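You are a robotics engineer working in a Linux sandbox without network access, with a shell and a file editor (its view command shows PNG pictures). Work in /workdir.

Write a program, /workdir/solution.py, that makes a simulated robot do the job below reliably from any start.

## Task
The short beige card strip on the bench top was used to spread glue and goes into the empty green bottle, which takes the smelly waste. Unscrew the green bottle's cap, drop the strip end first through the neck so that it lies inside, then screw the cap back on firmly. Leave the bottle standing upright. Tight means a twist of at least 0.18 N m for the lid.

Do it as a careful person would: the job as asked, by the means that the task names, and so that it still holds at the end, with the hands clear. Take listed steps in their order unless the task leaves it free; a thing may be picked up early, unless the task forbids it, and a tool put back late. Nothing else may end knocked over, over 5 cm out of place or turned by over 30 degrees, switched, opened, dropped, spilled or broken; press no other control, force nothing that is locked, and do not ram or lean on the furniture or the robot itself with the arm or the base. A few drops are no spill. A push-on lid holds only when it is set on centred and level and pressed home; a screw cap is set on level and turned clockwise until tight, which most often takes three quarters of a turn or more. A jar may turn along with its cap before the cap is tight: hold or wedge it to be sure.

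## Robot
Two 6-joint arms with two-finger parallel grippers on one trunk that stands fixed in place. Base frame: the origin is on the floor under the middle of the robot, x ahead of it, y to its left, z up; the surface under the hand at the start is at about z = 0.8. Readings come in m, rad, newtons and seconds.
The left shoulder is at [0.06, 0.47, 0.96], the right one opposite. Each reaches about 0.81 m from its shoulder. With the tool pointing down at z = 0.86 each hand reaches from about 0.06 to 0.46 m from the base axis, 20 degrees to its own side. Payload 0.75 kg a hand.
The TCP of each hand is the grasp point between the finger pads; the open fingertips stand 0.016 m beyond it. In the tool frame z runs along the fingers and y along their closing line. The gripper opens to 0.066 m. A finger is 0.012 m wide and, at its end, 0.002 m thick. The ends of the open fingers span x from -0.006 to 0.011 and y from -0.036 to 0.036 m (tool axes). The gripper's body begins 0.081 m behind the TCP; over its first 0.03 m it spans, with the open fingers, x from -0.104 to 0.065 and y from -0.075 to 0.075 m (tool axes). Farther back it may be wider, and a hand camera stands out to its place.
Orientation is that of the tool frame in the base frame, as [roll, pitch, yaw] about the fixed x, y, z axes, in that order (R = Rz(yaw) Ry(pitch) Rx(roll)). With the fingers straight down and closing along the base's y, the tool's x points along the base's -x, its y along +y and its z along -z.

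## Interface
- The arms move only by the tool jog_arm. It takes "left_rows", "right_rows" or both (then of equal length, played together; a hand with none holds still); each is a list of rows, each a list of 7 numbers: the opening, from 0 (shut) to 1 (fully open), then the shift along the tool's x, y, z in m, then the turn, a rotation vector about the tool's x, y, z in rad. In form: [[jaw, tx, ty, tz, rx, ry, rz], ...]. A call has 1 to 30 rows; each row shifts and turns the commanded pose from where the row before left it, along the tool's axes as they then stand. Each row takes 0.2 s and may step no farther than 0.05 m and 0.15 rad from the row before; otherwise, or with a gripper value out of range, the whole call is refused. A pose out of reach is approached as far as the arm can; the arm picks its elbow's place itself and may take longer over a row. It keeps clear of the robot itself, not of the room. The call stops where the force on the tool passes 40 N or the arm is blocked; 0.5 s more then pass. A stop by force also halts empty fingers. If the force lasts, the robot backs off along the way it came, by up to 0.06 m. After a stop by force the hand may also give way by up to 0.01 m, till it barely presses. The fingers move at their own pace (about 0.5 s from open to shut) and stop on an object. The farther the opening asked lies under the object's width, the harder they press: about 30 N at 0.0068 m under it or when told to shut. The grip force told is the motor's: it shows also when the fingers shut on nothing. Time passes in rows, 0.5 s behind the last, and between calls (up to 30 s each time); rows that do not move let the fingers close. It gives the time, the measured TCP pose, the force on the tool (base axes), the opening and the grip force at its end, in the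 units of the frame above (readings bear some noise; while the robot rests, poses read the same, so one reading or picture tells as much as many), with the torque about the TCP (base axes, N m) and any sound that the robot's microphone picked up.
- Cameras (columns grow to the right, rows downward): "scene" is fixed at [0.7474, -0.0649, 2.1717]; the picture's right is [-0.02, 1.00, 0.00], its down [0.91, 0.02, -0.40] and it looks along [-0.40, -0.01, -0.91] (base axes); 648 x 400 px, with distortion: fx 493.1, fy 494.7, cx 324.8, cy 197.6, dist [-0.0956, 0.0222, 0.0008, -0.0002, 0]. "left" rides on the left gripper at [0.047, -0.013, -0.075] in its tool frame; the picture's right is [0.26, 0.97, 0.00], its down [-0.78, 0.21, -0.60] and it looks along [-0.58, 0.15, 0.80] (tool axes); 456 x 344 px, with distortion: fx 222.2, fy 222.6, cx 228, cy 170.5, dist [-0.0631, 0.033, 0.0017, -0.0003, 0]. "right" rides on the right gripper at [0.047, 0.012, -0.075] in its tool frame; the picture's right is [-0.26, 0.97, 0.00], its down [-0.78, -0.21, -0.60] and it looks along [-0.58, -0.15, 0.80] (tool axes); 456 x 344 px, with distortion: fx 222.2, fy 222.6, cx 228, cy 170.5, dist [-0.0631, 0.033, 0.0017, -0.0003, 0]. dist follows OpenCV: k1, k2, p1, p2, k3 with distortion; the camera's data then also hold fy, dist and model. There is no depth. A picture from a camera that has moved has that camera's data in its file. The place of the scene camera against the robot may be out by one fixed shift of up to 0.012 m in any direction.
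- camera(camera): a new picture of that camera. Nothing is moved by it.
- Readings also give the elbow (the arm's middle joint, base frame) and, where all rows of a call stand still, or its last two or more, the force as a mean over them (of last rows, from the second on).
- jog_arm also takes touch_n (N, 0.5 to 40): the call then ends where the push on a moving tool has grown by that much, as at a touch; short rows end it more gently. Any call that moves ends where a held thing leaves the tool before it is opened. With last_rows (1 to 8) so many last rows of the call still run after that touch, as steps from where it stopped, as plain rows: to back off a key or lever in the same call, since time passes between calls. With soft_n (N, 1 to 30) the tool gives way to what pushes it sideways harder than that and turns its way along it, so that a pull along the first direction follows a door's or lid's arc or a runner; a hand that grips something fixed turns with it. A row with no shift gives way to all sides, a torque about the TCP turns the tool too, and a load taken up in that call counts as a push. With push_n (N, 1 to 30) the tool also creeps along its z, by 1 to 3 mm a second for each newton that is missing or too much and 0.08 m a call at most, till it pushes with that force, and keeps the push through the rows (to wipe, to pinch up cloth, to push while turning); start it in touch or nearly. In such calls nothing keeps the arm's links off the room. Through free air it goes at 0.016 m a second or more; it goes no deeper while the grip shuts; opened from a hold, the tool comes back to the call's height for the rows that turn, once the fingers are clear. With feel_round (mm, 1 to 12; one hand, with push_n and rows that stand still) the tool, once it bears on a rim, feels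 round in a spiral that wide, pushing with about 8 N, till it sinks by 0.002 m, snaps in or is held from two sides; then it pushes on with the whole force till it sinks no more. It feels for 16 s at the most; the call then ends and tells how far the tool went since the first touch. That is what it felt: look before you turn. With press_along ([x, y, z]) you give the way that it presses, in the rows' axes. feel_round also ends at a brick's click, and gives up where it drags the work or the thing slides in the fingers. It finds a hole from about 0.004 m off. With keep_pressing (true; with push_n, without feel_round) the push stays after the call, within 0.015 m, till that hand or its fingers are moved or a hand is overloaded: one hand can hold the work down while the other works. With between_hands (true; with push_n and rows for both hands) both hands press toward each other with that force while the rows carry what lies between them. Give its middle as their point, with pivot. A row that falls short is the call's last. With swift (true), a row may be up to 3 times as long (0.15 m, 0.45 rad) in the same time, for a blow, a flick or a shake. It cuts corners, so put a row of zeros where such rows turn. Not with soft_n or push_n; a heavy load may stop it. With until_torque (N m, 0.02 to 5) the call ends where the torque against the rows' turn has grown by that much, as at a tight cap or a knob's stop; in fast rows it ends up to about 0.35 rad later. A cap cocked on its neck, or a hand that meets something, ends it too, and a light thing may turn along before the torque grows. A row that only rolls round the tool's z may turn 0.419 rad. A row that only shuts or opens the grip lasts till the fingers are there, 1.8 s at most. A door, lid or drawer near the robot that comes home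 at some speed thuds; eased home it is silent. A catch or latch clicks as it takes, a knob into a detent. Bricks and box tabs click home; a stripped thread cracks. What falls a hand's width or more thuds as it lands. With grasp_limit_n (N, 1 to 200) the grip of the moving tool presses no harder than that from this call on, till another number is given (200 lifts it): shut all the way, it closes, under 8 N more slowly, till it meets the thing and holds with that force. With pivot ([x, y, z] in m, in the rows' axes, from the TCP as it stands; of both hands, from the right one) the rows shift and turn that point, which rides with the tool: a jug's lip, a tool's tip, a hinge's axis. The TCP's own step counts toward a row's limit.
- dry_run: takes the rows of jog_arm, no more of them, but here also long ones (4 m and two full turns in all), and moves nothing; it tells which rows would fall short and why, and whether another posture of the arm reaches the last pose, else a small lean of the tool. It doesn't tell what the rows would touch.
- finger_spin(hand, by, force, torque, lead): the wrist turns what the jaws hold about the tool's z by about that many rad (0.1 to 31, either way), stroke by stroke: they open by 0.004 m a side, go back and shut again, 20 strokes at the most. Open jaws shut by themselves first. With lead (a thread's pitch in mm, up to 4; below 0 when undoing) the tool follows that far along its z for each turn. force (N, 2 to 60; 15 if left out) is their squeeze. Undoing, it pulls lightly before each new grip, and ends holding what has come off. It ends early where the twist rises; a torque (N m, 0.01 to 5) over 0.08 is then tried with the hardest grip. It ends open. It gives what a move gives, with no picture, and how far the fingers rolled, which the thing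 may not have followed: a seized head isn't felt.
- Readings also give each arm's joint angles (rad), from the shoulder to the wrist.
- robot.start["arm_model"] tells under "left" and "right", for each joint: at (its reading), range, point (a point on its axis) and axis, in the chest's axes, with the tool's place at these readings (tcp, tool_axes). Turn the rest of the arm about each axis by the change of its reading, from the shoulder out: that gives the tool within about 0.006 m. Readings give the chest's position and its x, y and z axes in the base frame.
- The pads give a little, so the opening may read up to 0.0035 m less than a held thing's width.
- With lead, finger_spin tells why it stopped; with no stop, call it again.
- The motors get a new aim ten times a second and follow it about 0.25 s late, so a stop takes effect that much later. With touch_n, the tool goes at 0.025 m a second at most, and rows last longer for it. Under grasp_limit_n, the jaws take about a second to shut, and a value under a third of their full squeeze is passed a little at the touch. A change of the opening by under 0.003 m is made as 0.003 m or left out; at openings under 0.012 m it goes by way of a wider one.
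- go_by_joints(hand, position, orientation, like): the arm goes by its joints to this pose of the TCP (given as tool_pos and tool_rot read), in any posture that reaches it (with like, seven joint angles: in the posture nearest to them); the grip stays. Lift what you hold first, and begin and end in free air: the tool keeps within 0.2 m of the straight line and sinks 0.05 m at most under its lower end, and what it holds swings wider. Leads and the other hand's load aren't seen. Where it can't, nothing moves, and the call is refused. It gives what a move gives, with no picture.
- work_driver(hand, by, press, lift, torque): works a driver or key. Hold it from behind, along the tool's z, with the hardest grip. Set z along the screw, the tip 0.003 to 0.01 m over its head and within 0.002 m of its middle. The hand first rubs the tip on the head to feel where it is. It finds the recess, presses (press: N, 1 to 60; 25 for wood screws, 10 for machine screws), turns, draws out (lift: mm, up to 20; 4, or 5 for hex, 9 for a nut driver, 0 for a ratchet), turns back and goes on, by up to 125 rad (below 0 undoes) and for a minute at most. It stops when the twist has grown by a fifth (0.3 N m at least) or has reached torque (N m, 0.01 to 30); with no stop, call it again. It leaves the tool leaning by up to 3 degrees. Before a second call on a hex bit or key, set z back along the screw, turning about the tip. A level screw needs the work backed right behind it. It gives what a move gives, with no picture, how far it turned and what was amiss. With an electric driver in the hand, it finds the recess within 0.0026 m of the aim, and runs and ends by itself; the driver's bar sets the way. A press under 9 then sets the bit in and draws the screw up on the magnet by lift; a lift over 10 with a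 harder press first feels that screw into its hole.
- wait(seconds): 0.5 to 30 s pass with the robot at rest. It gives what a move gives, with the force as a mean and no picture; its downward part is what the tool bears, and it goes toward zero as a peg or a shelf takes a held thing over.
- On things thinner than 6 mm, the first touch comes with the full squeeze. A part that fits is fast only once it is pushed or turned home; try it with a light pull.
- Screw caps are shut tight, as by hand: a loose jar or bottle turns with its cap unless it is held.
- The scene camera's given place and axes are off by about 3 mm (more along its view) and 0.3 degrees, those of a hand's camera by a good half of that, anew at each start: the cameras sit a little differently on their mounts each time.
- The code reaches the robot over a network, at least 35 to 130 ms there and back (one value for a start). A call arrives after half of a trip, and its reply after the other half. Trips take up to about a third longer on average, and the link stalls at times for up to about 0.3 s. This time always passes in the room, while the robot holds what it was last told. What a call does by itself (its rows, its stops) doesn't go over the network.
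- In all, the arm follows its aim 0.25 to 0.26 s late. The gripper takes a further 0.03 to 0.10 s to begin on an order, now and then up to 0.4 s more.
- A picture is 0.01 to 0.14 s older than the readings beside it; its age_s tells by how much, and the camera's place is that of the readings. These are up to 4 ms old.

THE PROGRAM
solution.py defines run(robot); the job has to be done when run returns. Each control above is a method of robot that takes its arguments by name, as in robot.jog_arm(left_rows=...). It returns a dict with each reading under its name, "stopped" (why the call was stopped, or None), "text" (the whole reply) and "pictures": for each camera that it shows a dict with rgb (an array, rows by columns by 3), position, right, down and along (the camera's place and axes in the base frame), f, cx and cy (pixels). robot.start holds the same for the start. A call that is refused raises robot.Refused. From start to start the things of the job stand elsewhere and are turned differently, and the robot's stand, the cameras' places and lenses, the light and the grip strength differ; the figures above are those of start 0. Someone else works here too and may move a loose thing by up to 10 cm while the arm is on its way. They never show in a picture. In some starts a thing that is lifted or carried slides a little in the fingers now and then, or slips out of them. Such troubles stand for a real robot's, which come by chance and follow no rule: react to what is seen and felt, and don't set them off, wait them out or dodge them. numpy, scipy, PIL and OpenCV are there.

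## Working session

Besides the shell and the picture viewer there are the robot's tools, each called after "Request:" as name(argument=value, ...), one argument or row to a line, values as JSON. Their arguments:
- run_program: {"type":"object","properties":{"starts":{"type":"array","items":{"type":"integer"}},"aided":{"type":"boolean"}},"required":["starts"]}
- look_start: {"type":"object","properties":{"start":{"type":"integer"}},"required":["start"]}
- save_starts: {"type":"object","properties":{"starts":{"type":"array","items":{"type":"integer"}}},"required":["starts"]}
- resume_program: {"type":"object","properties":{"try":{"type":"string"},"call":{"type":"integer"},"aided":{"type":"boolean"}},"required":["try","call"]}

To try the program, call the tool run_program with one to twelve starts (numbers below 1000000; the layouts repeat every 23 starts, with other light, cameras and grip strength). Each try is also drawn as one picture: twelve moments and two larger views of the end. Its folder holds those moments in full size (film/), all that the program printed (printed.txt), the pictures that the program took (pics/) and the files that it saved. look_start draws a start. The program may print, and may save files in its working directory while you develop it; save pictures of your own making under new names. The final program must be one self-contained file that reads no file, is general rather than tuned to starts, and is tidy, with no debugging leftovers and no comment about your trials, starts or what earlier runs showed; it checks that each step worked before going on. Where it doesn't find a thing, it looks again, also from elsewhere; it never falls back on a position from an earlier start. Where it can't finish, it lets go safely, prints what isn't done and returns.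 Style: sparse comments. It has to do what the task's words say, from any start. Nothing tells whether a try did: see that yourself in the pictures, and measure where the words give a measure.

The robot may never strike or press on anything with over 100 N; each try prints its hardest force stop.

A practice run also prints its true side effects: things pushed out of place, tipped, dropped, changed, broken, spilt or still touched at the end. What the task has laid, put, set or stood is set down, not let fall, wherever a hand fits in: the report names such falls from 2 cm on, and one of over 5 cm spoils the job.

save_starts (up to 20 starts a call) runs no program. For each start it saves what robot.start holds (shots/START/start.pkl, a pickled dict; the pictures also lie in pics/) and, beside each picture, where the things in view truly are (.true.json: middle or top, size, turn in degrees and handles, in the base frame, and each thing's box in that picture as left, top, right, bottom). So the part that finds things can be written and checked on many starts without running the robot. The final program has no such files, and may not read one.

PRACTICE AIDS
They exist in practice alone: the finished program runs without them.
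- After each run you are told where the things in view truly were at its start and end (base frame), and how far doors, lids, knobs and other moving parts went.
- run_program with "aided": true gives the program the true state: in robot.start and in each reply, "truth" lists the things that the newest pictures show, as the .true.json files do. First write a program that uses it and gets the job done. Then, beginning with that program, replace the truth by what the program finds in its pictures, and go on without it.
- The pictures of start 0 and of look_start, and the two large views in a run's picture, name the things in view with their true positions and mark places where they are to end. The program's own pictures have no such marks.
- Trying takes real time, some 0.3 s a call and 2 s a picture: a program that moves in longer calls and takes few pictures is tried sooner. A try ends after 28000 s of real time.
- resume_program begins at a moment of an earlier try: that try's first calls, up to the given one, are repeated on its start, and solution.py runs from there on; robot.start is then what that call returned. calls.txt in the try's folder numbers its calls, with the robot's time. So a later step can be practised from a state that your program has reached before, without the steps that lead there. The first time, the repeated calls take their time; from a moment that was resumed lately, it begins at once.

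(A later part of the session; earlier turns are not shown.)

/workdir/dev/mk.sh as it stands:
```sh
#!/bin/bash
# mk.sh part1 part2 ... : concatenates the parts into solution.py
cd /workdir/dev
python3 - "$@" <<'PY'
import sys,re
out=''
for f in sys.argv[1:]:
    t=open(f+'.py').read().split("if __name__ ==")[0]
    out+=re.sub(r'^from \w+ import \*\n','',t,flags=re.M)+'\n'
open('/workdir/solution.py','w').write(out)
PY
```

```bash
cd /workdir/src && ls -la && cat mk.sh && wc -l *.py && cat a_geo.py b_bench.py
```

```text
total 132
drwxr-xr-x 2 agent agent  4096 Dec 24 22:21 .
drwxr-xr-x 8 agent agent  4096 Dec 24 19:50 ..
-rw-r--r-- 1 agent agent  3375 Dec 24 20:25 a_geo.py
-rw-r--r-- 1 agent agent  6064 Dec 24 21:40 b_bench.py
-rw-r--r-- 1 agent agent 10858 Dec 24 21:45 c_see.py
-rw-r--r-- 1 agent agent 12754 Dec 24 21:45 d_hand.py
-rw-r--r-- 1 agent agent  1460 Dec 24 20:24 dv.py
-rw-r--r-- 1 agent agent 24375 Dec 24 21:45 e_job.py
-rw-r--r-- 1 agent agent 22436 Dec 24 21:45 e_job_old.py
-rwxr-xr-x 1 agent agent   580 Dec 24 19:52 mk.sh
-rw-r--r-- 1 agent agent  2898 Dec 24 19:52 x1.py
-rw-r--r-- 1 agent agent  1916 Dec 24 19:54 x2.py
-rw-r--r-- 1 agent agent  3001 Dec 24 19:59 x3.py
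-rw-r--r-- 1 agent agent  1145 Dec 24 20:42 x4.py
-rw-r--r-- 1 agent agent   899 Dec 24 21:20 x5.py
-rw-r--r-- 1 agent agent  2358 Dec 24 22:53 x6.py
-rw-r--r-- 1 agent agent  1901 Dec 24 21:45 z_dev.py
#!/bin/bash
# mk.sh main [run call] : dev build;  mk.sh main final : clean build
cd /workdir/src
python3 - "$@" <<'PY'
import sys,re
a=sys.argv[1:]; final=a[-1]=='final'
out=''
for f in ['a_geo','b_bench','c_see','d_hand']+a[0].split(',')+([] if final else ['z_dev']):
    out+=re.sub(r'^from \w+ import \*\n+','\n\n',open(f+'.py').read(),flags=re.M)
if final:
    out=re.sub(r'^.*#D\n','',out,flags=re.M)
    out=re.sub(r'\n{4,}','\n\n\n',out)
elif len(a)>2: out+='REPLAY = (%r, %s)\n'%(a[1],a[2])
open('/workdir/solution.py','w').write(out)
compile(out,'solution.py','exec')
PY
  110 a_geo.py
  116 b_bench.py
  197 c_see.py
  250 d_hand.py
   26 dv.py
  534 e_job.py
  489 e_job_old.py
   45 x1.py
   32 x2.py
   48 x3.py
   32 x4.py
   32 x5.py
   62 x6.py
   43 z_dev.py
 2016 total
"""Puts the card strip into the green bottle and screws the cap back on."""
from collections import namedtuple
from functools import cache, partial
from itertools import product

import cv2
import numpy as np
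from scipy.spatial.transform import Rotation

BENCH = 0.8
UP = np.array([0.0, 0.0, 1.0])
LEVEL = np.array([1.0, 1.0, 0.0])
norm = np.linalg.norm


class Setback(Exception):
    """A step did not work and may be tried again."""


def turn(vector):
    return cv2.Rodrigues(np.asarray(vector, float))[0]


def rotvec(R):
    return Rotation.from_matrix(R).as_rotvec()


def unit(v):
    return v / (norm(v, axis=-1, keepdims=True) + 1e-12)


def wrap(angle):
    return (angle + np.pi) % (2 * np.pi) - np.pi


def toward(heading):
    return np.array([np.cos(heading), np.sin(heading), 0.0])


def bearing(v):
    return np.arctan2(v[1], v[0])


def apart(a, b):
    return norm((a - b)[..., :2], axis=-1)


def on_bench(p):
    return p * LEVEL + BENCH * UP


def tool_axes(heading, tilt=0.0, roll=0.0):
    """The tool leaning from straight down toward a heading, and rolled about its fingers."""
    return turn([0, 0, heading]) @ turn([0, np.pi - tilt, 0]) @ turn([0, 0, roll])


def grid(xs, ys, z=BENCH):
    return np.stack(np.meshgrid(xs, ys, [z], indexing='ij'), -1)[:, :, 0]


def blur(image, sigma):
    return cv2.GaussianBlur(image, (0, 0), sigma)


def disc(radius):
    return cv2.getStructuringElement(cv2.MORPH_ELLIPSE, (2 * radius + 1, 2 * radius + 1))


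def morph(mask, operation, radius):
    return cv2.morphologyEx(mask.astype(np.uint8), operation, disc(radius)) > 0


def sample(image, uv, how=cv2.INTER_LINEAR):
    uv = uv.astype(np.float32)
    return cv2.remap(image, uv[..., 0], uv[..., 1], how)


class View:
    """A picture with the place of its camera."""

    def __init__(self, picture):
        self.rgb = np.asarray(picture['rgb'], np.float32)
        self.p = np.array(picture['position'], float)
        axes = np.array([picture['right'], picture['down'], picture['along']], float).T
        self.R = Rotation.from_matrix(axes).as_matrix()
        self.focal = np.array([picture['f'], picture.get('fy', picture['f'])])
        self.centre = np.array([picture['cx'], picture['cy']])
        self.dist = picture.get('dist', np.zeros(5))
        self.hidden = np.zeros(self.rgb.shape[:2], bool)

    def project(self, points, p=None, R=None):
        q = (points - (self.p if p is None else p)) @ (self.R if R is None else R)
        depth = np.maximum(q[..., 2], 1e-4)
        x, y = np.clip(q[..., 0] / depth, -2, 2), np.clip(q[..., 1] / depth, -2, 2)
        k1, k2, p1, p2, k3 = self.dist
        r2 = x * x + y * y
        gain = 1 + r2 * (k1 + r2 * (k2 + r2 * k3))
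        u = x * gain + 2 * p1 * x * y + p2 * (r2 + 2 * x * x)
        v = y * gain + 2 * p2 * x * y + p1 * (r2 + 2 * y * y)
        return np.stack([u, v], -1) * self.focal + self.centre

    def shows(self, uv):
        seen = (uv > 3).all(-1) & (uv < np.array(self.hidden.shape[::-1]) - 4).all(-1)
        seen[seen] = ~self.hidden[uv[seen][:, 1].astype(int), uv[seen][:, 0].astype(int)]
        return seen

    def hide(self, corners):
        mask = np.zeros(self.hidden.shape, np.uint8)
        cv2.fillConvexPoly(mask, cv2.convexHull(self.project(corners).round().astype(np.int32)), 1)
        self.hidden = self.hidden | morph(mask, cv2.MORPH_DILATE, 4)
from a_geo import *


def wood_mask(rgb):
    f = np.log(blur(rgb, 1.2) + 2)
    red, yellow, light = f[..., 0] - f[..., 1], f[..., 1] - f[..., 2], f[..., 1]
    brown = (red > 0.06) & (red < 0.55) & (yellow > 0.05) & (yellow < 0.55) & (red + yellow > 0.2) & (light > 3.8)
    if brown.sum() < 500:
        return np.zeros(red.shape, bool)
    red, yellow, light = (v - np.median(v[brown]) for v in (red, yellow, light))
    return (np.abs(red) < 0.09) & (np.abs(yellow) < 0.13) & (light > -0.55) & (light < 0.5)


def patched(mask, radius):
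    return morph(cv2.medianBlur(mask.astype(np.uint8), 3), cv2.MORPH_CLOSE, radius)


def grain(image, mask, sigma):
    weight = mask.astype(np.float32)
    fine, coarse = (blur(image * weight, s) / (blur(weight, s) + 1e-4) for s in (sigma, 4 * sigma))
    return (fine - coarse) * weight


class Bench:
    """The free band of the bench top as the fixed camera shows it. Its grain places the hand cameras."""
    CELL, DEPTH = 0.002, 0.29

    def __init__(self, view):
        self.points = grid(np.arange(0.16, 0.8, self.CELL), np.arange(-0.6, 0.56, self.CELL))
        x, y = self.points[..., 0], self.points[..., 1]
        self.image, wood = self.flatten(view, self.layers(view), wood_mask(view.rgb), view.p, view.R, self.points)
        wood = patched(wood, 1)
        _, label, stats, _ = cv2.connectedComponentsWithStats((~wood).astype(np.uint8))
        wood |= (stats[:, 4] * self.CELL ** 2 < 0.002)[label]
        clear = cv2.morphologyEx(wood.astype(np.uint8), cv2.MORPH_OPEN, disc(20), borderValue=0) > 0
        spans = []
        for column in clear.T:
            first = column.argmax()
            length = np.argmin(np.r_[column[first:], False])
            if length * self.CELL > 0.15:
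                spans.append(x[[first, first + length - 1], 0])
        if not spans:
            raise Setback('the bench top is not in sight')
        fronts, backs = np.transpose(spans)
        self.front = np.percentile(fronts, 30)
        self.back = min(np.percentile(backs, 65), self.front + self.DEPTH)
        self.mask = morph(clear, cv2.MORPH_ERODE, 3) & (x > self.front + 0.008) & (x < self.back - 0.004)

    @staticmethod
    def layers(view):
        grey = np.log(view.rgb.mean(2) + 5)
        return grey, blur(grey, 1.2), blur(grey, 2.4)

    def flatten(self, view, layers, wood, p, R, points):
        uv = view.project(points, p, R)
        depth, distance = (points - p) @ R[:, 2], norm(points - p, axis=-1)
        pixels = view.focal[0] * self.CELL / np.maximum(depth, 1e-3)
        sharp, soft, softer = (sample(layer, uv) for layer in layers)
        a, b = np.clip(pixels / 1.5 - 1, 0, 1), np.clip(pixels / 3 - 1, 0, 1)
        image = (sharp * (1 - a) + soft * a) * (1 - b) + softer * b
        mask = sample(wood.astype(np.uint8), uv, cv2.INTER_NEAREST) > 0
        return image.astype(np.float32), mask & (depth > 0.3 * distance) & (p[2] - BENCH > 0.5 * distance)

    def locate(self, view):
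        """The camera's true place and axes with their covariance, or None."""
        layers, wood = self.layers(view), morph(patched(wood_mask(view.rgb), 3), cv2.MORPH_ERODE, 2)
        p, R = view.p, view.R
        rows, columns = np.nonzero(self.flatten(view, layers, wood, p, R, self.points)[1])
        if len(rows) < 1500:
            return None
        box = tuple(slice(max(v.min() - 30, 0), v.max() + 30) for v in (rows, columns))
        points, known, known_mask = self.points[box], self.image[box], self.mask[box]

        pad = int((0.02 + 0.2 * (p[2] - BENCH)) / self.CELL)
        padded = np.pad(np.clip(grain(known, known_mask, 1.5), -0.08, 0.08), pad)
        for angles in (np.arange(-12, 13, 2), np.arange(-2, 3)):
            matches = []
            for angle in np.radians(angles):
                turned = turn(angle * UP) @ R
                image, mask = self.flatten(view, layers, wood, p, turned, points)
                if mask.sum() < 1000:
                    return None
                seen = np.clip(grain(image, mask, 1.5), -0.08, 0.08)
                energy = cv2.matchTemplate(padded ** 2, mask.astype(np.float32), cv2.TM_CCORR).clip(1e-3)
                match = cv2.matchTemplate(padded, seen, cv2.TM_CCORR) / np.sqrt(energy * (seen ** 2).sum())
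                shift = np.r_[np.unravel_index(match.argmax(), match.shape), pad] - pad
                matches.append((match.max(), turned, shift * self.CELL, points[mask].mean(0)))
            _, R, shift, middle = max(matches, key=lambda m: m[0])
            R = turn(np.cross(unit(middle - p), unit(middle + shift - p))) @ R

        prior = np.repeat([0.015, 0.08], 3) ** -2
        for sigma in (3, 1.6, 0.9):
            for _ in range(8):
                image, mask = self.flatten(view, layers, wood, p, R, points)
                mask &= known_mask
                core = morph(mask, cv2.MORPH_ERODE, 2)
                if core.sum() < 600:
                    return None
                a, b = (grain(v, mask, sigma) for v in (known, image))
                a, b = (np.tanh(v / (4 * np.median(np.abs(v[core])) + 1e-6)) for v in (a, b))
                gx, gy = (g[core] for g in np.gradient((a + b) / 2, self.CELL))
                ray = points[core] - p
                slope = np.c_[gx, gy, -(gx * ray[:, 0] + gy * ray[:, 1]) / ray[:, 2]]
                J, residual = np.c_[slope, np.cross(ray, slope)], (b - a)[core]
                spread = 1.48 * np.median(np.abs(residual))
                weight = 1 / (spread ** 2 + residual ** 2 / 4) / (12 * sigma ** 2)
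                H = J.T @ (J * weight[:, None]) + np.diag(prior)
                moved = np.r_[p - view.p, rotvec(R @ view.R.T)]
                step = 1.3 * np.linalg.solve(H, J.T @ (weight * residual) - prior * moved)
                p, R = p + step[:3], turn(step[3:]) @ R
                if np.abs(step).max() < 1e-4:
                    break
        self.score = np.corrcoef(a[core], b[core])[0, 1]  #D
        if np.corrcoef(a[core], b[core])[0, 1] < 0.55:
            return None
        return p, R, np.linalg.inv(H)
```

```bash
cd /workdir/src && cat c_see.py d_hand.py
```

```text
from b_bench import *

NECK_R, RING_R, RING_Z, RIM = 0.0127, 0.0163, 0.1863, 0.203
CAP_R, CAP_H, CAP_TOP = 0.0162, 0.016, 0.206
BODY = np.array([[0.0, 0.026], [0.006, 0.0301], [0.129, 0.0297], [0.1806, NECK_R], [RIM, NECK_R]])
LABEL = (0.04, 0.102)
STRIP_L, STRIP_W = 0.05, 0.018
CAP = np.array([[-CAP_H, CAP_R], [0.0, CAP_R]])
CAPPED = np.r_[BODY[:-1], [[CAP_TOP - CAP_H - 1e-5, NECK_R]], CAP + [CAP_TOP, 0]]
GREEN, PALE, RED, ANY = np.array([[-0.5, 1, -0.5], [0.5, 0, 0.5], [1, -0.3, 0], [0, 0, 0]])


def greenness(view):
    f = blur(view.rgb, 0.8)
    return np.clip(f @ GREEN / (f.mean(2) + 15) / 0.12 - 1, 0, 1).astype(np.float32)


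def spot(view, profile, near, span):
    """Where on the bench an upright solid of this profile best covers the picture's green, and how well."""
    seen = (~view.hidden).astype(np.float32)
    green = greenness(view) * seen
    heights = np.linspace(*profile[[0, -1], 0], 16)[1:-1]
    widths = np.interp(heights, *profile.T)[:, None] * [-0.8, -0.4, 0, 0.4, 0.8, -1.4, 1.4]
    for pitch in (0.008, 0.002):
        steps = np.arange(-span, span + 1e-4, pitch)
        feet = grid(near[0] + steps, near[1] + steps).reshape(-1, 1, 1, 3)
        across = unit(np.cross(UP, feet - view.p))
        uv = view.project(feet + (heights - profile[0, 0])[:, None, None] * UP + widths[..., None] * across)
        hit, known = (sample(v, uv.reshape(len(feet), -1, 2)).reshape(uv.shape[:3]).mean(1) for v in (green, seen))
        cover = hit[:, :5].mean(1)
        score = cover + 0.4 * (1 - known[:, :5].mean(1)) - 0.5 * hit[:, 5:].mean(1)
        best, feet = score.argmax(), feet.reshape(-1, 3)
        near, span = feet[(score > score[best] - 0.02) & (apart(feet, feet[best]) < 0.02)].mean(0), 0.014
    return near, cover[best]


def find_edges(image, uv, normals, tints, reach):
    """Along each normal, the offset and height of the step at which the tint falls off."""
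    offsets = np.arange(-reach - 2, reach + 2.01, 0.5)
    along = normals[:, ::-1] * [1, -1]
    lines = uv[:, None] + offsets[:, None] * normals[:, None]
    colours = np.mean([sample(image, lines + k * along[:, None]) for k in (-1.5, 0, 1.5)], axis=0)
    drop, offsets = colours[:, :-4] - colours[:, 4:], offsets[2:-2]
    step = np.where(tints.any(1)[:, None], np.einsum('ijk,ik->ij', drop, tints), norm(drop, axis=2))
    a, b, c = step[:, :-2], step[:, 1:-1], step[:, 2:]
    height = b * ((b >= a) & (b >= c))
    pick = np.arange(len(uv)), (height * np.exp(-0.5 * (offsets[1:-1] / reach) ** 2)).argmax(1)
    fraction = (a - c)[pick] / np.minimum((a - 2 * b + c)[pick], -1e-6)
    return offsets[1:-1][pick[1]] + 0.25 * np.clip(fraction, -1, 1), height[pick]


def fit(view, outline, p, R, spread, reaches=(12, 8, 5, 3, 2, 2)):
    """Moves a frame till its outline lies on the picture's edges. Gives it with the share of edges met."""
    image, start, start_axes = blur(view.rgb, 0.7), p, R
    prior = np.r_[spread, 1e-4] ** -2.0
    for reach in reaches:
        points, normals, tints = outline(R.T @ (view.p - p))
        points, normals = p + points @ R.T, normals @ R.T
        uv = view.project(points)
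        keep = view.shows(uv) & ((points - view.p) @ view.R[:, 2] > 0.01)
        if keep.sum() < 12:
            return start, start_axes, 0.0
        points, normals, tints, uv = points[keep], normals[keep], tints[keep], uv[keep]
        flow = np.stack([view.project(points + 1e-4 * axis) - uv for axis in np.eye(3)], -1) / 1e-4
        along = np.einsum('ijk,ik->ij', flow, np.cross(normals, points - view.p))
        outward = unit(along[:, ::-1] * [1, -1])
        outward *= np.sign(np.einsum('ij,ijk,ik->i', outward, flow, normals))[:, None]
        offset, height = find_edges(image, uv, outward, tints, reach)
        slope = np.einsum('ij,ijk->ik', outward, flow)
        J = np.c_[slope @ R, np.cross(points - p, slope) @ R]
        moved, step = np.r_[R.T @ (p - start), rotvec(start_axes.T @ R)], np.zeros(6)
        for scale in reach / np.array([1, 2, 4, 4]):
            weight = np.clip(height / 15 - 0.2, 0, 1) / (1 + ((offset - J @ step) / max(scale, 0.6)) ** 2) ** 2
            weight /= max(scale, 1.0) ** 2
            step = np.linalg.solve(J.T @ (J * weight[:, None]) + np.diag(prior), J.T @ (weight * offset) - prior * moved)
        p, R = p + R @ step[:3], R @ turn(step[3:])
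    view.dbg = dict(uv=uv, good=(np.abs(offset - J @ step) < 1.2) & (height > 6), res=offset - J @ step, X=(points - p) @ R, out=outward, height=height, J=J, offset=offset, slope=slope @ R)  #D
    return p, R, np.mean((np.abs(offset - J @ step) < 1.2) & (height > 6))


def pierced(points, eye, profile, begin, end):
    """Whether the lines of sight cut the solid between these distances beyond the points."""
    along = points[:, None] + np.arange(begin, end, 0.002)[:, None] * unit(points - eye)[:, None]
    return (norm(along[..., :2], axis=-1) < np.interp(along[..., 2], *profile.T, left=0, right=0) - 3e-4).any(1)


def flanks(eye, profile, heights):
    radius = np.interp(heights, *profile.T)
    slope = (np.interp(heights + 5e-4, *profile.T) - np.interp(heights - 5e-4, *profile.T)) / 1e-3
    cosine = (radius - slope * (heights - eye[2])) / norm(eye[:2])
    seen = np.abs(cosine) < 0.98
    angle = bearing(eye) + np.r_[np.arccos(cosine[seen]), -np.arccos(cosine[seen])]
    radius, slope, heights = (np.tile(v[seen], 2) for v in (radius, slope, heights))
    out = np.c_[np.cos(angle), np.sin(angle)]
    return np.c_[out * radius[:, None], heights], np.c_[out, -slope]


def circle(eye, radius, height):
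    """Points of a level circle, their outward normals as seen, and how far each faces the eye."""
    angle = np.linspace(0, 2 * np.pi, 60, endpoint=False)
    out = np.c_[np.cos(angle), np.sin(angle), 0 * angle]
    points = out * radius + height * UP
    normals = unit(np.cross(np.cross(UP, out), points - eye))
    return points, normals * np.sign((normals * out).sum(1))[:, None], (unit(eye - points) * out).sum(1)


def rims(profile):
    return np.concatenate([circle(UP, radius, height)[0] for height, radius in profile])


def gather(parts):
    return [np.concatenate(v) for v in zip(*((p, n, np.broadcast_to(t, p.shape)) for p, n, t in parts))]


def bottle_outline(eye, capped):
    profile, radius, height = (CAPPED, CAP_R, CAP_TOP) if capped else (BODY, NECK_R, RIM)
    parts = [(*flanks(eye, BODY, np.arange(0.008, 0.178, 0.003)), GREEN)]
    for level, sign in zip(LABEL, (-1, 1)):
        points, normals, facing = circle(eye, 0.03, level)
        near = facing > 0.15
        parts.append((points[near], normals[near] * sign * np.sign(normals[near, 2:]), RED))
    top, top_normals, facing = circle(eye, radius, height)
    outer = (facing > 0) != (eye[2] > height)
    heads = [(*flanks(eye, profile, np.arange(0.192, height - 0.001, 0.002)), capped), (top[outer], top_normals[outer], capped)]
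    if eye[2] > RING_Z:
        heads.append((*circle(eye, RING_R, RING_Z)[:2], True))
    for points, normals, pale in heads:
        backed = pierced(points, eye, BODY, 0.004, 0.22)
        parts.append((points[~backed], normals[~backed], GREEN))
        if pale:
            parts.append((points[backed], normals[backed], PALE))
    if capped and eye[2] > height:
        parts.append((top[~outer], top_normals[~outer], ANY))
    points, normals, tints = gather(parts)
    seen = ~pierced(points, eye, profile, -0.22, -0.003)
    return points[seen], normals[seen], tints[seen]


def strip_outline(eye, free):
    """In a frame at the pinch, with z toward the free end and y across the strip."""
    face, half, rear = 0.001 * np.sign(eye[0]), STRIP_W / 2, free - STRIP_L
    parts = []
    for a, b, outward in (((face, -half, free), (face, half, free), (0, 0, 1)),
                          ((-face, -half, rear), (-face, half, rear), (0, 0, -1)),
                          ((face, -half, rear), (face, -half, free), (0, -1, 0)),
                          ((face, half, rear), (face, half, free), (0, 1, 0))):
        points = np.linspace(a, b, 22)[1:-1]
        normals = unit(np.cross(points[-1] - points[0], points - eye))
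        parts.append((points, normals * np.sign(normals @ outward)[:, None], ANY))
    return gather(parts)


def cap_outline(eye):
    """In a frame at the middle of the cap's top."""
    top, top_normals, facing = circle(eye, CAP_R, 0.0)
    low, low_normals, low_facing = circle(eye, CAP_R, -CAP_H)
    return gather([(top, top_normals, np.where(facing[:, None] > 0, ANY, GREEN)),
                   (low[low_facing > 0], low_normals[low_facing > 0], GREEN),
                   (*flanks(eye, CAP, np.arange(-0.014, -0.001, 0.002)), GREEN)])


def strip_in(view, low, high):
    """The middle and axis of the pale patch between two corners of the bench that is shaped like the strip, or None."""
    cell = 0.001
    points = grid(np.arange(low[0], high[0], cell), np.arange(low[1], high[1], cell), BENCH + 0.002)
    uv = view.project(points)
    colour = blur(sample(view.rgb, uv) + 2, 0.7)
    wood = sample(patched(wood_mask(view.rgb), 2).astype(np.float32), uv, cv2.INTER_NEAREST)
    wood *= (points - view.p) @ view.R[:, 2] > 0.02

    def widely(image):
        small = cv2.resize(image, None, fx=0.125, fy=0.125, interpolation=cv2.INTER_AREA)
        return cv2.resize(blur(small, 4), image.shape[1::-1])

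    share = widely(wood) + 1e-5
    red, green, blue = np.log(colour / (widely(colour * wood[..., None]) / share[..., None] + 1e-3)).transpose(2, 0, 1)
    pale = morph((green > 0.25) & (blue > 0.15) & (green > red) & (red > 0.1) & (share > 0.05), cv2.MORPH_OPEN, 2)
    count, label, stats, _ = cv2.connectedComponentsWithStats(pale.astype(np.uint8))
    outside = np.pad(colour[1:-1, 1:-1].max(2) < 3, 1, constant_values=True)
    found = []
    for k in range(1, count):
        if not 400e-6 < stats[k, 4] * cell ** 2 < 2000e-6:
            continue
        near = morph(label == k, cv2.MORPH_DILATE, 3)
        around = morph(label == k, cv2.MORPH_DILATE, 8) & ~near
        halfway = (np.median(colour[label == k, 1]) + np.median(colour[around, 1])) / 2
        patch = points[morph(near & (colour[..., 1] > halfway), cv2.MORPH_OPEN, 1)]
        if len(patch) < 100 or outside[near].any():
            continue
        spread, axes = np.linalg.eigh(np.cov(patch[:, :2].T))
        width, length = np.sqrt(12 * spread)
        misfit = [(length - STRIP_L) / 0.005, (width - STRIP_W) / 0.003,
                  (1 - len(patch) * cell ** 2 / (length * width)) / 0.06, (1 - wood[around].mean()) / 0.3]
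        found.append((norm(misfit) ** 2, on_bench(patch.mean(0)), np.r_[axes[:, 1], 0]))
    note('strip', [(round(a, 1), b.round(4), round(np.degrees(bearing(c)))) for a, b, c in sorted(found, key=lambda f: f[0])[:2]])  #D
    misfit, *place = min(found, key=lambda f: f[0], default=[np.inf])
    return place if misfit < 4 else None
from c_see import *

Load = namedtuple('Load', 'name width tilt outline corners tip p R spread')


class Robot:
    """The robot's calls, with the newest readings kept."""

    def __init__(self, robot):
        self.robot, self.readings = robot, robot.start

    def call(self, name, **arguments):
        try:
            reply = getattr(self.robot, name)(**arguments)
        except self.robot.Refused as refusal:
            raise Setback(f'{name} was refused: {refusal}')
        if 'left_tool_pos' in reply:
            self.readings = reply
        return reply

    def view(self, camera):
        return View(self.call('camera', camera=camera)['pictures'][camera])


class Hand:
    """One arm. Its poses are the readings corrected by the joint offsets that its camera has shown."""
    UPPER, FORE, TOOL = np.array([0.0595, 0, 0.3]), 0.3, 0.1998
    LINKS = (0 * UP, UPPER, FORE * UP, 0 * UP, 0 * UP, TOOL * UP)
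    SAG = np.array([0, -1.2, 0, 0, 0, 0])
    FINGER = np.array([[x, y, z] for z, xs, thick in (
        (0.016, (-0.003, 0.008), 0.003), (-0.02, (-0.009, 0.02), 0.014),
        (-0.045, (-0.014, 0.028), 0.022), (-0.06, (-0.02, 0.03), 0.03)) for x in xs for y in (0, thick)])
    HULL = np.array([[x, side * y, z] for side in (-1, 1) for xs, ys, zs in (
        ((-0.005, 0.01), (0.025,), (0.016, -0.02)), ((-0.015, 0.025), (0.045,), (-0.05,)),
        ((-0.03, 0.03), (0.04, 0.075), (-0.081, -0.105)), ((-0.104, -0.06, 0.065), (0.025,), (-0.081, -0.13)),
        ((-0.04, 0.04), (0.035,), (-0.16, -0.2, -0.24))) for x in xs for y in ys for z in zs])
    WIDEST = 0.066

    def __init__(self, robot, side):
        self.robot, self.side = robot, side
        start, used = robot.robot.start, [0, 1, 3, 4, 5, 6]
        model = start['arm_model'][side]
        self.shoulder = np.add(start['chest position'], model['point'][1])
        self.limits = np.array(model['range'])[used].T
        self.signs = np.where((side == 'left') & np.array([1, 0, 0, 1, 0, 1], bool), -1, 1)
        self.offsets, self.shift = np.zeros(6), np.zeros(3)
        self.doubt = np.diag(np.array([0.02, 0.008, 0.008, 0.05, 0.035, 0.08, 0.008, 0.008, 0.005]) ** 2)
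        self.slack, self.opening = np.zeros(6), 1.0
        self.load = self.tip = self.axis = self.eye = self.way_out = None

    def read(self, name):
        return np.array(self.robot.readings[f'{self.side}_{name}'])

    def gap(self):
        return float(self.read('finger_gap'))

    def read_pose(self):
        return self.read('tool_pos'), Rotation.from_euler('xyz', self.read('tool_rot')).as_matrix()

    def chain(self, q):
        p, R, axes, pivots = self.shoulder, np.eye(3), [], []
        for angle, k, link in zip(q, (2, 1, 1, 2, 1, 2), self.LINKS):
            axes.append(R[:, k])
            pivots.append(p)
            R = R @ turn(np.eye(3)[k] * angle)
            p = p + R @ link
        return p, R, np.c_[np.cross(axes, p - pivots), axes].T

    def joints(self):
        q = np.delete(self.read('joint angles'), 2) * self.signs
        (p, R), (near, near_axes, J) = self.read_pose(), self.chain(q)
        weight = np.repeat([1, 0.3], 3)
        J, miss = J * weight[:, None], np.r_[p - near, rotvec(R @ near_axes.T)] * weight
        return q + np.linalg.solve(J.T @ J + 1e-3 * np.eye(6), J.T @ miss)

    def pose(self):
        p, R, _ = self.chain(self.joints() + self.offsets)
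        return p + self.shift, R

    def solve(self, p, R, like=(0, 0, 0, 0, 1.0, 0), margin=0.03):
        """The joint readings for a pose, nearest to the given ones, or None if it is out of reach."""
        wrist = p - self.shift - self.shoulder - self.TOOL * R[:, 2]
        span, upper = norm(wrist), norm(self.UPPER)
        if not 0.15 < span < upper + self.FORE - margin / 3:
            return None
        lean, base = np.arctan2(norm(wrist[:2]), wrist[2]), bearing(wrist)
        shoulder = lean - np.arccos((upper ** 2 + span ** 2 - self.FORE ** 2) / (2 * upper * span))
        shoulder -= np.arctan2(self.UPPER[0], self.UPPER[2])
        fore = lean + np.arccos((self.FORE ** 2 + span ** 2 - upper ** 2) / (2 * self.FORE * span))
        M = (turn([0, 0, base]) @ turn([0, fore, 0])).T @ R
        a, b, c = np.arctan2(M[1, 2], M[0, 2]), np.arccos(np.clip(M[2, 2], -1, 1)), np.arctan2(M[2, 1], -M[2, 0])
        options = [wrap(np.r_[base, shoulder, fore - shoulder, angles] - self.offsets)
                   for angles in ((a, b, c), (a + np.pi, -b, c + np.pi))]
        options = [q for q in options if (q > self.limits[0] + margin).all() and (q < self.limits[1] - margin).all()]
        return min(options, key=lambda q: norm(q[3:5] - like[3:5]), default=None)

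    def hull(self, q):
        p, R, _ = self.chain(q + self.offsets)
        wrist = p - self.TOOL * R[:, 2]
        elbow = self.shoulder + turn(q[0] * UP) @ turn([0, q[1], 0]) @ self.UPPER
        return np.r_[p + self.HULL @ R.T, np.linspace(wrist, elbow, 5) - 0.04 * UP] + self.shift

    def heading(self, p):
        return bearing(p - self.shoulder)

    def look(self, bench=None):
        """A picture placed by the corrected pose. With the bench given, the correction is renewed from it."""
        view = self.robot.view(self.side)
        p, R = self.read_pose()
        for side in (-1, 1):
            view.hide(p + (self.FINGER + [0, self.gap() / 2, 0]) * [1, side, 1] @ R.T)
        eye, eye_axes = R.T @ (view.p - p), R.T @ view.R
        p, R = self.pose()
        view.p, view.R = p + R @ eye, R @ eye_axes
        found = bench and bench.locate(view)
        if bench and not found: note('level failed', getattr(bench, 'score', 0))  #D
        if found:
            self.learn(view, *found)
            p, R = self.pose()
            view.p, view.R = p + R @ eye, R @ eye_axes
        self.eye = view.p
        if self.load:
            self.see_load(view)
        return view

    def holds(self):
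        return bool(self.load) and abs(self.gap() - self.load.width) < 0.003

    def see_load(self, view):
        """Renews the tip and axis of the held thing, in the hand's frame, and hides it in the view."""
        load, (p, R) = self.load, self.pose()
        if not self.holds():
            raise Setback(f'the {load.name} slipped out of the fingers')
        origin, axes, quality = fit(view, load.outline, p + R @ load.p, R @ load.R, load.spread, (8, 5, 3, 2, 2))
        note('held', load.name, (load.R.T @ (R.T @ (origin - p) - load.p) * 1e3).round(1), np.degrees(rotvec((R @ load.R).T @ axes)).round(1), round(quality, 2))  #D
        keep('load', p=view.p, R=view.R, hidden=view.hidden, pose=(p, R), name=load.name, uv=view.dbg['uv'], good=view.dbg['good'])  #D
        if quality < 0.45:
            raise Setback(f'the {load.name} sits badly in the fingers')
        self.tip, self.axis = R.T @ (origin + axes @ load.tip - p), R.T @ axes[:, 2]
        view.hide(origin + load.corners @ axes.T)

    def learn(self, view, p, R, covariance):
        self.doubt += np.diag(np.repeat([0.0007, 0.002, 0.0003], 3) ** 2)
        tip, _, J = self.chain(self.joints() + self.offsets)
        J[:3] += np.cross(J[3:].T, view.p - tip - self.shift).T
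        H = np.c_[J, np.eye(6, 3)]
        miss = np.r_[p - view.p, rotvec(R @ view.R.T)]
        spread = H @ self.doubt @ H.T + 6 * covariance + np.diag(np.repeat([0.0007, 0.003], 3) ** 2)
        gain = self.doubt @ H.T @ np.linalg.inv(spread)
        step = gain @ miss
        self.offsets, self.shift = self.offsets + step[:6], self.shift + step[6:]
        self.doubt -= gain @ H @ self.doubt
        note(self.side, 'level innov', (miss[:3] * 1e3).round(1), np.degrees(miss[3:]).round(1), 'chi %.0f' % (miss @ np.linalg.solve(spread, miss)), np.degrees(self.offsets).round(1), (self.shift * 1e3).round(1))  #D

    def play(self, steps, **options):
        rows = [[self.opening, *map(float, step)] for step in steps]
        for first in range(0, len(rows), 30):
            reply = self.robot.call('jog_arm', **{f'{self.side}_rows': rows[first:first + 30]}, **options)
            if reply['stopped']:
                self.slack = -self.SAG
                note('STOP', reply['stopped'][:150])  #D
                return reply['stopped']
        return None

    @staticmethod
    def backlash(q):
        """How far each joint's aim has to lead it before it moves; the shoulder's grows with its load."""
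        return np.array([0.0025, 0.006 + 0.009 * (np.sin(q[1] + 0.2) + np.sin(q[1] + q[2])), 0.006, 0.003, 0.003, 0.002])

    def follow(self, path, **options):
        """Goes through joint readings, leading each joint by its play. Gives the reason of a stop."""
        begin = q = self.joints()
        slack, steps = self.slack.copy(), []
        p, R, _ = self.chain(q + self.backlash(q) * (self.SAG + slack))
        for aim in path:
            moving = np.abs(aim - q) * len(path) > 0.0015
            slack[moving], q = np.sign(aim - q)[moving], aim
            next_p, next_R, _ = self.chain(q + self.backlash(q) * (self.SAG + slack))
            shift, twist = R.T @ (next_p - p), rotvec(R.T @ next_R)
            n = int(max(norm(shift) / 0.049, norm(twist) / 0.148)) + 1
            steps += [np.r_[turn(twist * k / n).T @ shift, twist] / n for k in range(n)]
            p, R = next_p, next_R
        stopped = self.play(steps + [np.zeros(6)] * 2, **options)
        if not stopped:
            end = self.joints()
            self.slack = np.where(np.abs(end - begin) > 0.003, slack, np.clip((q - end) / self.backlash(q) + slack, -1, 1))
        a, A, _ = self.chain(q + self.offsets); b, B = self.pose()  #D
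        note(' ', self.side[0], 't%.0f' % self.robot.readings['time'], b.round(4), 'err', ((b - a - self.shift) * 1e3).round(1), np.degrees(rotvec(B @ A.T)).round(1), 'F', self.read('wrist_force'), 'gap', self.read('finger_gap'), 'q', self.joints().round(1))  #D
        return stopped

    def line(self, p, R=None, step=0.035, **options):
        start, start_axes = self.pose()
        twist = np.zeros(3) if R is None else rotvec(start_axes.T @ R)
        n = int(max(norm(p - start) / step, norm(twist) / 0.11)) + 1
        path = [self.joints()]
        for k in np.arange(1, n + 1) / n:
            q = self.solve(start + (p - start) * k, start_axes @ turn(twist * k), path[-1], margin=0)
            if q is None or np.abs(q - path[-1]).max() > 0.9:
                raise Setback(f'the {self.side} hand cannot go straight to {p.round(3)}')
            path.append(q)
        return self.follow(path[1:], **options)

    def move(self, p, R=None, step=0.035):
        stopped = self.line(p, R, step)
        if stopped:
            raise Setback(stopped)

    def settle(self, p, R, within=0.001, tries=5):
        for _ in range(tries):
            self.move(p, R)
            now, axes = self.pose()
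            if apart(now, p) < within and abs(now[2] - p[2]) < within + 0.002 and norm(rotvec(axes.T @ R)) < 0.02:
                break

    def swing(self, goal):
        start = self.joints()
        n = int(np.max(np.abs(goal - start) / [0.06, 0.06, 0.08, 0.12, 0.12, 0.14])) + 1
        stopped = self.follow(np.linspace(start, goal, n + 1)[1:])
        if stopped:
            raise Setback(stopped)

    def nudge(self, shift):
        """Shifts the commanded pose, whatever the hand bears on. Gives how far the hand went."""
        before, R = self.pose()
        n = int(norm(shift) / 0.003) + 1
        self.play([np.r_[R.T @ shift / n, 0, 0, 0]] * n + [np.zeros(6)] * 2)
        note('  nudge', shift.round(4), self.pose()[0].round(4), self.read('wrist_force'))  #D
        return self.pose()[0] - before

    def touch_down(self, p, R):
        """Lowers the hand to p and on till it sinks no more, then eases off."""
        aim = p - 0.002 * UP
        self.move(aim, R, step=0.004)
        for _ in range(5):
            aim = aim - 0.003 * UP
            if self.nudge(-0.003 * UP)[2] > -0.0008:
                break
        self.nudge(np.clip(self.pose()[0][2] - aim[2], 0.004, 0.012) * UP)

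    def roll(self, angle, rise=0.0, pace=0.3, **options):
        n = int(abs(angle) / pace) + 1
        stopped = self.play([[0, 0, -rise / n, 0, 0, angle / n]] * n + [np.zeros(6)] * 2, **options)
        note(' ', self.side[0], 'roll t%.0f' % self.robot.readings['time'], self.pose()[0].round(4), self.joints()[5].round(2), 'F', self.read('wrist_force'), self.read('torque'), 'gap', self.read('finger_gap'))  #D
        return stopped

    def grip(self, gap, force=200):
        self.opening = min(gap / self.WIDEST, 1.0)
        self.play([np.zeros(6)] * (4 if force > 30 else 10), grasp_limit_n=force)
        note(' ', self.side[0], 'grip', gap, self.read('finger_gap'), self.read('gripper_force'), self.pose()[0].round(4))  #D
        return self.gap()
```

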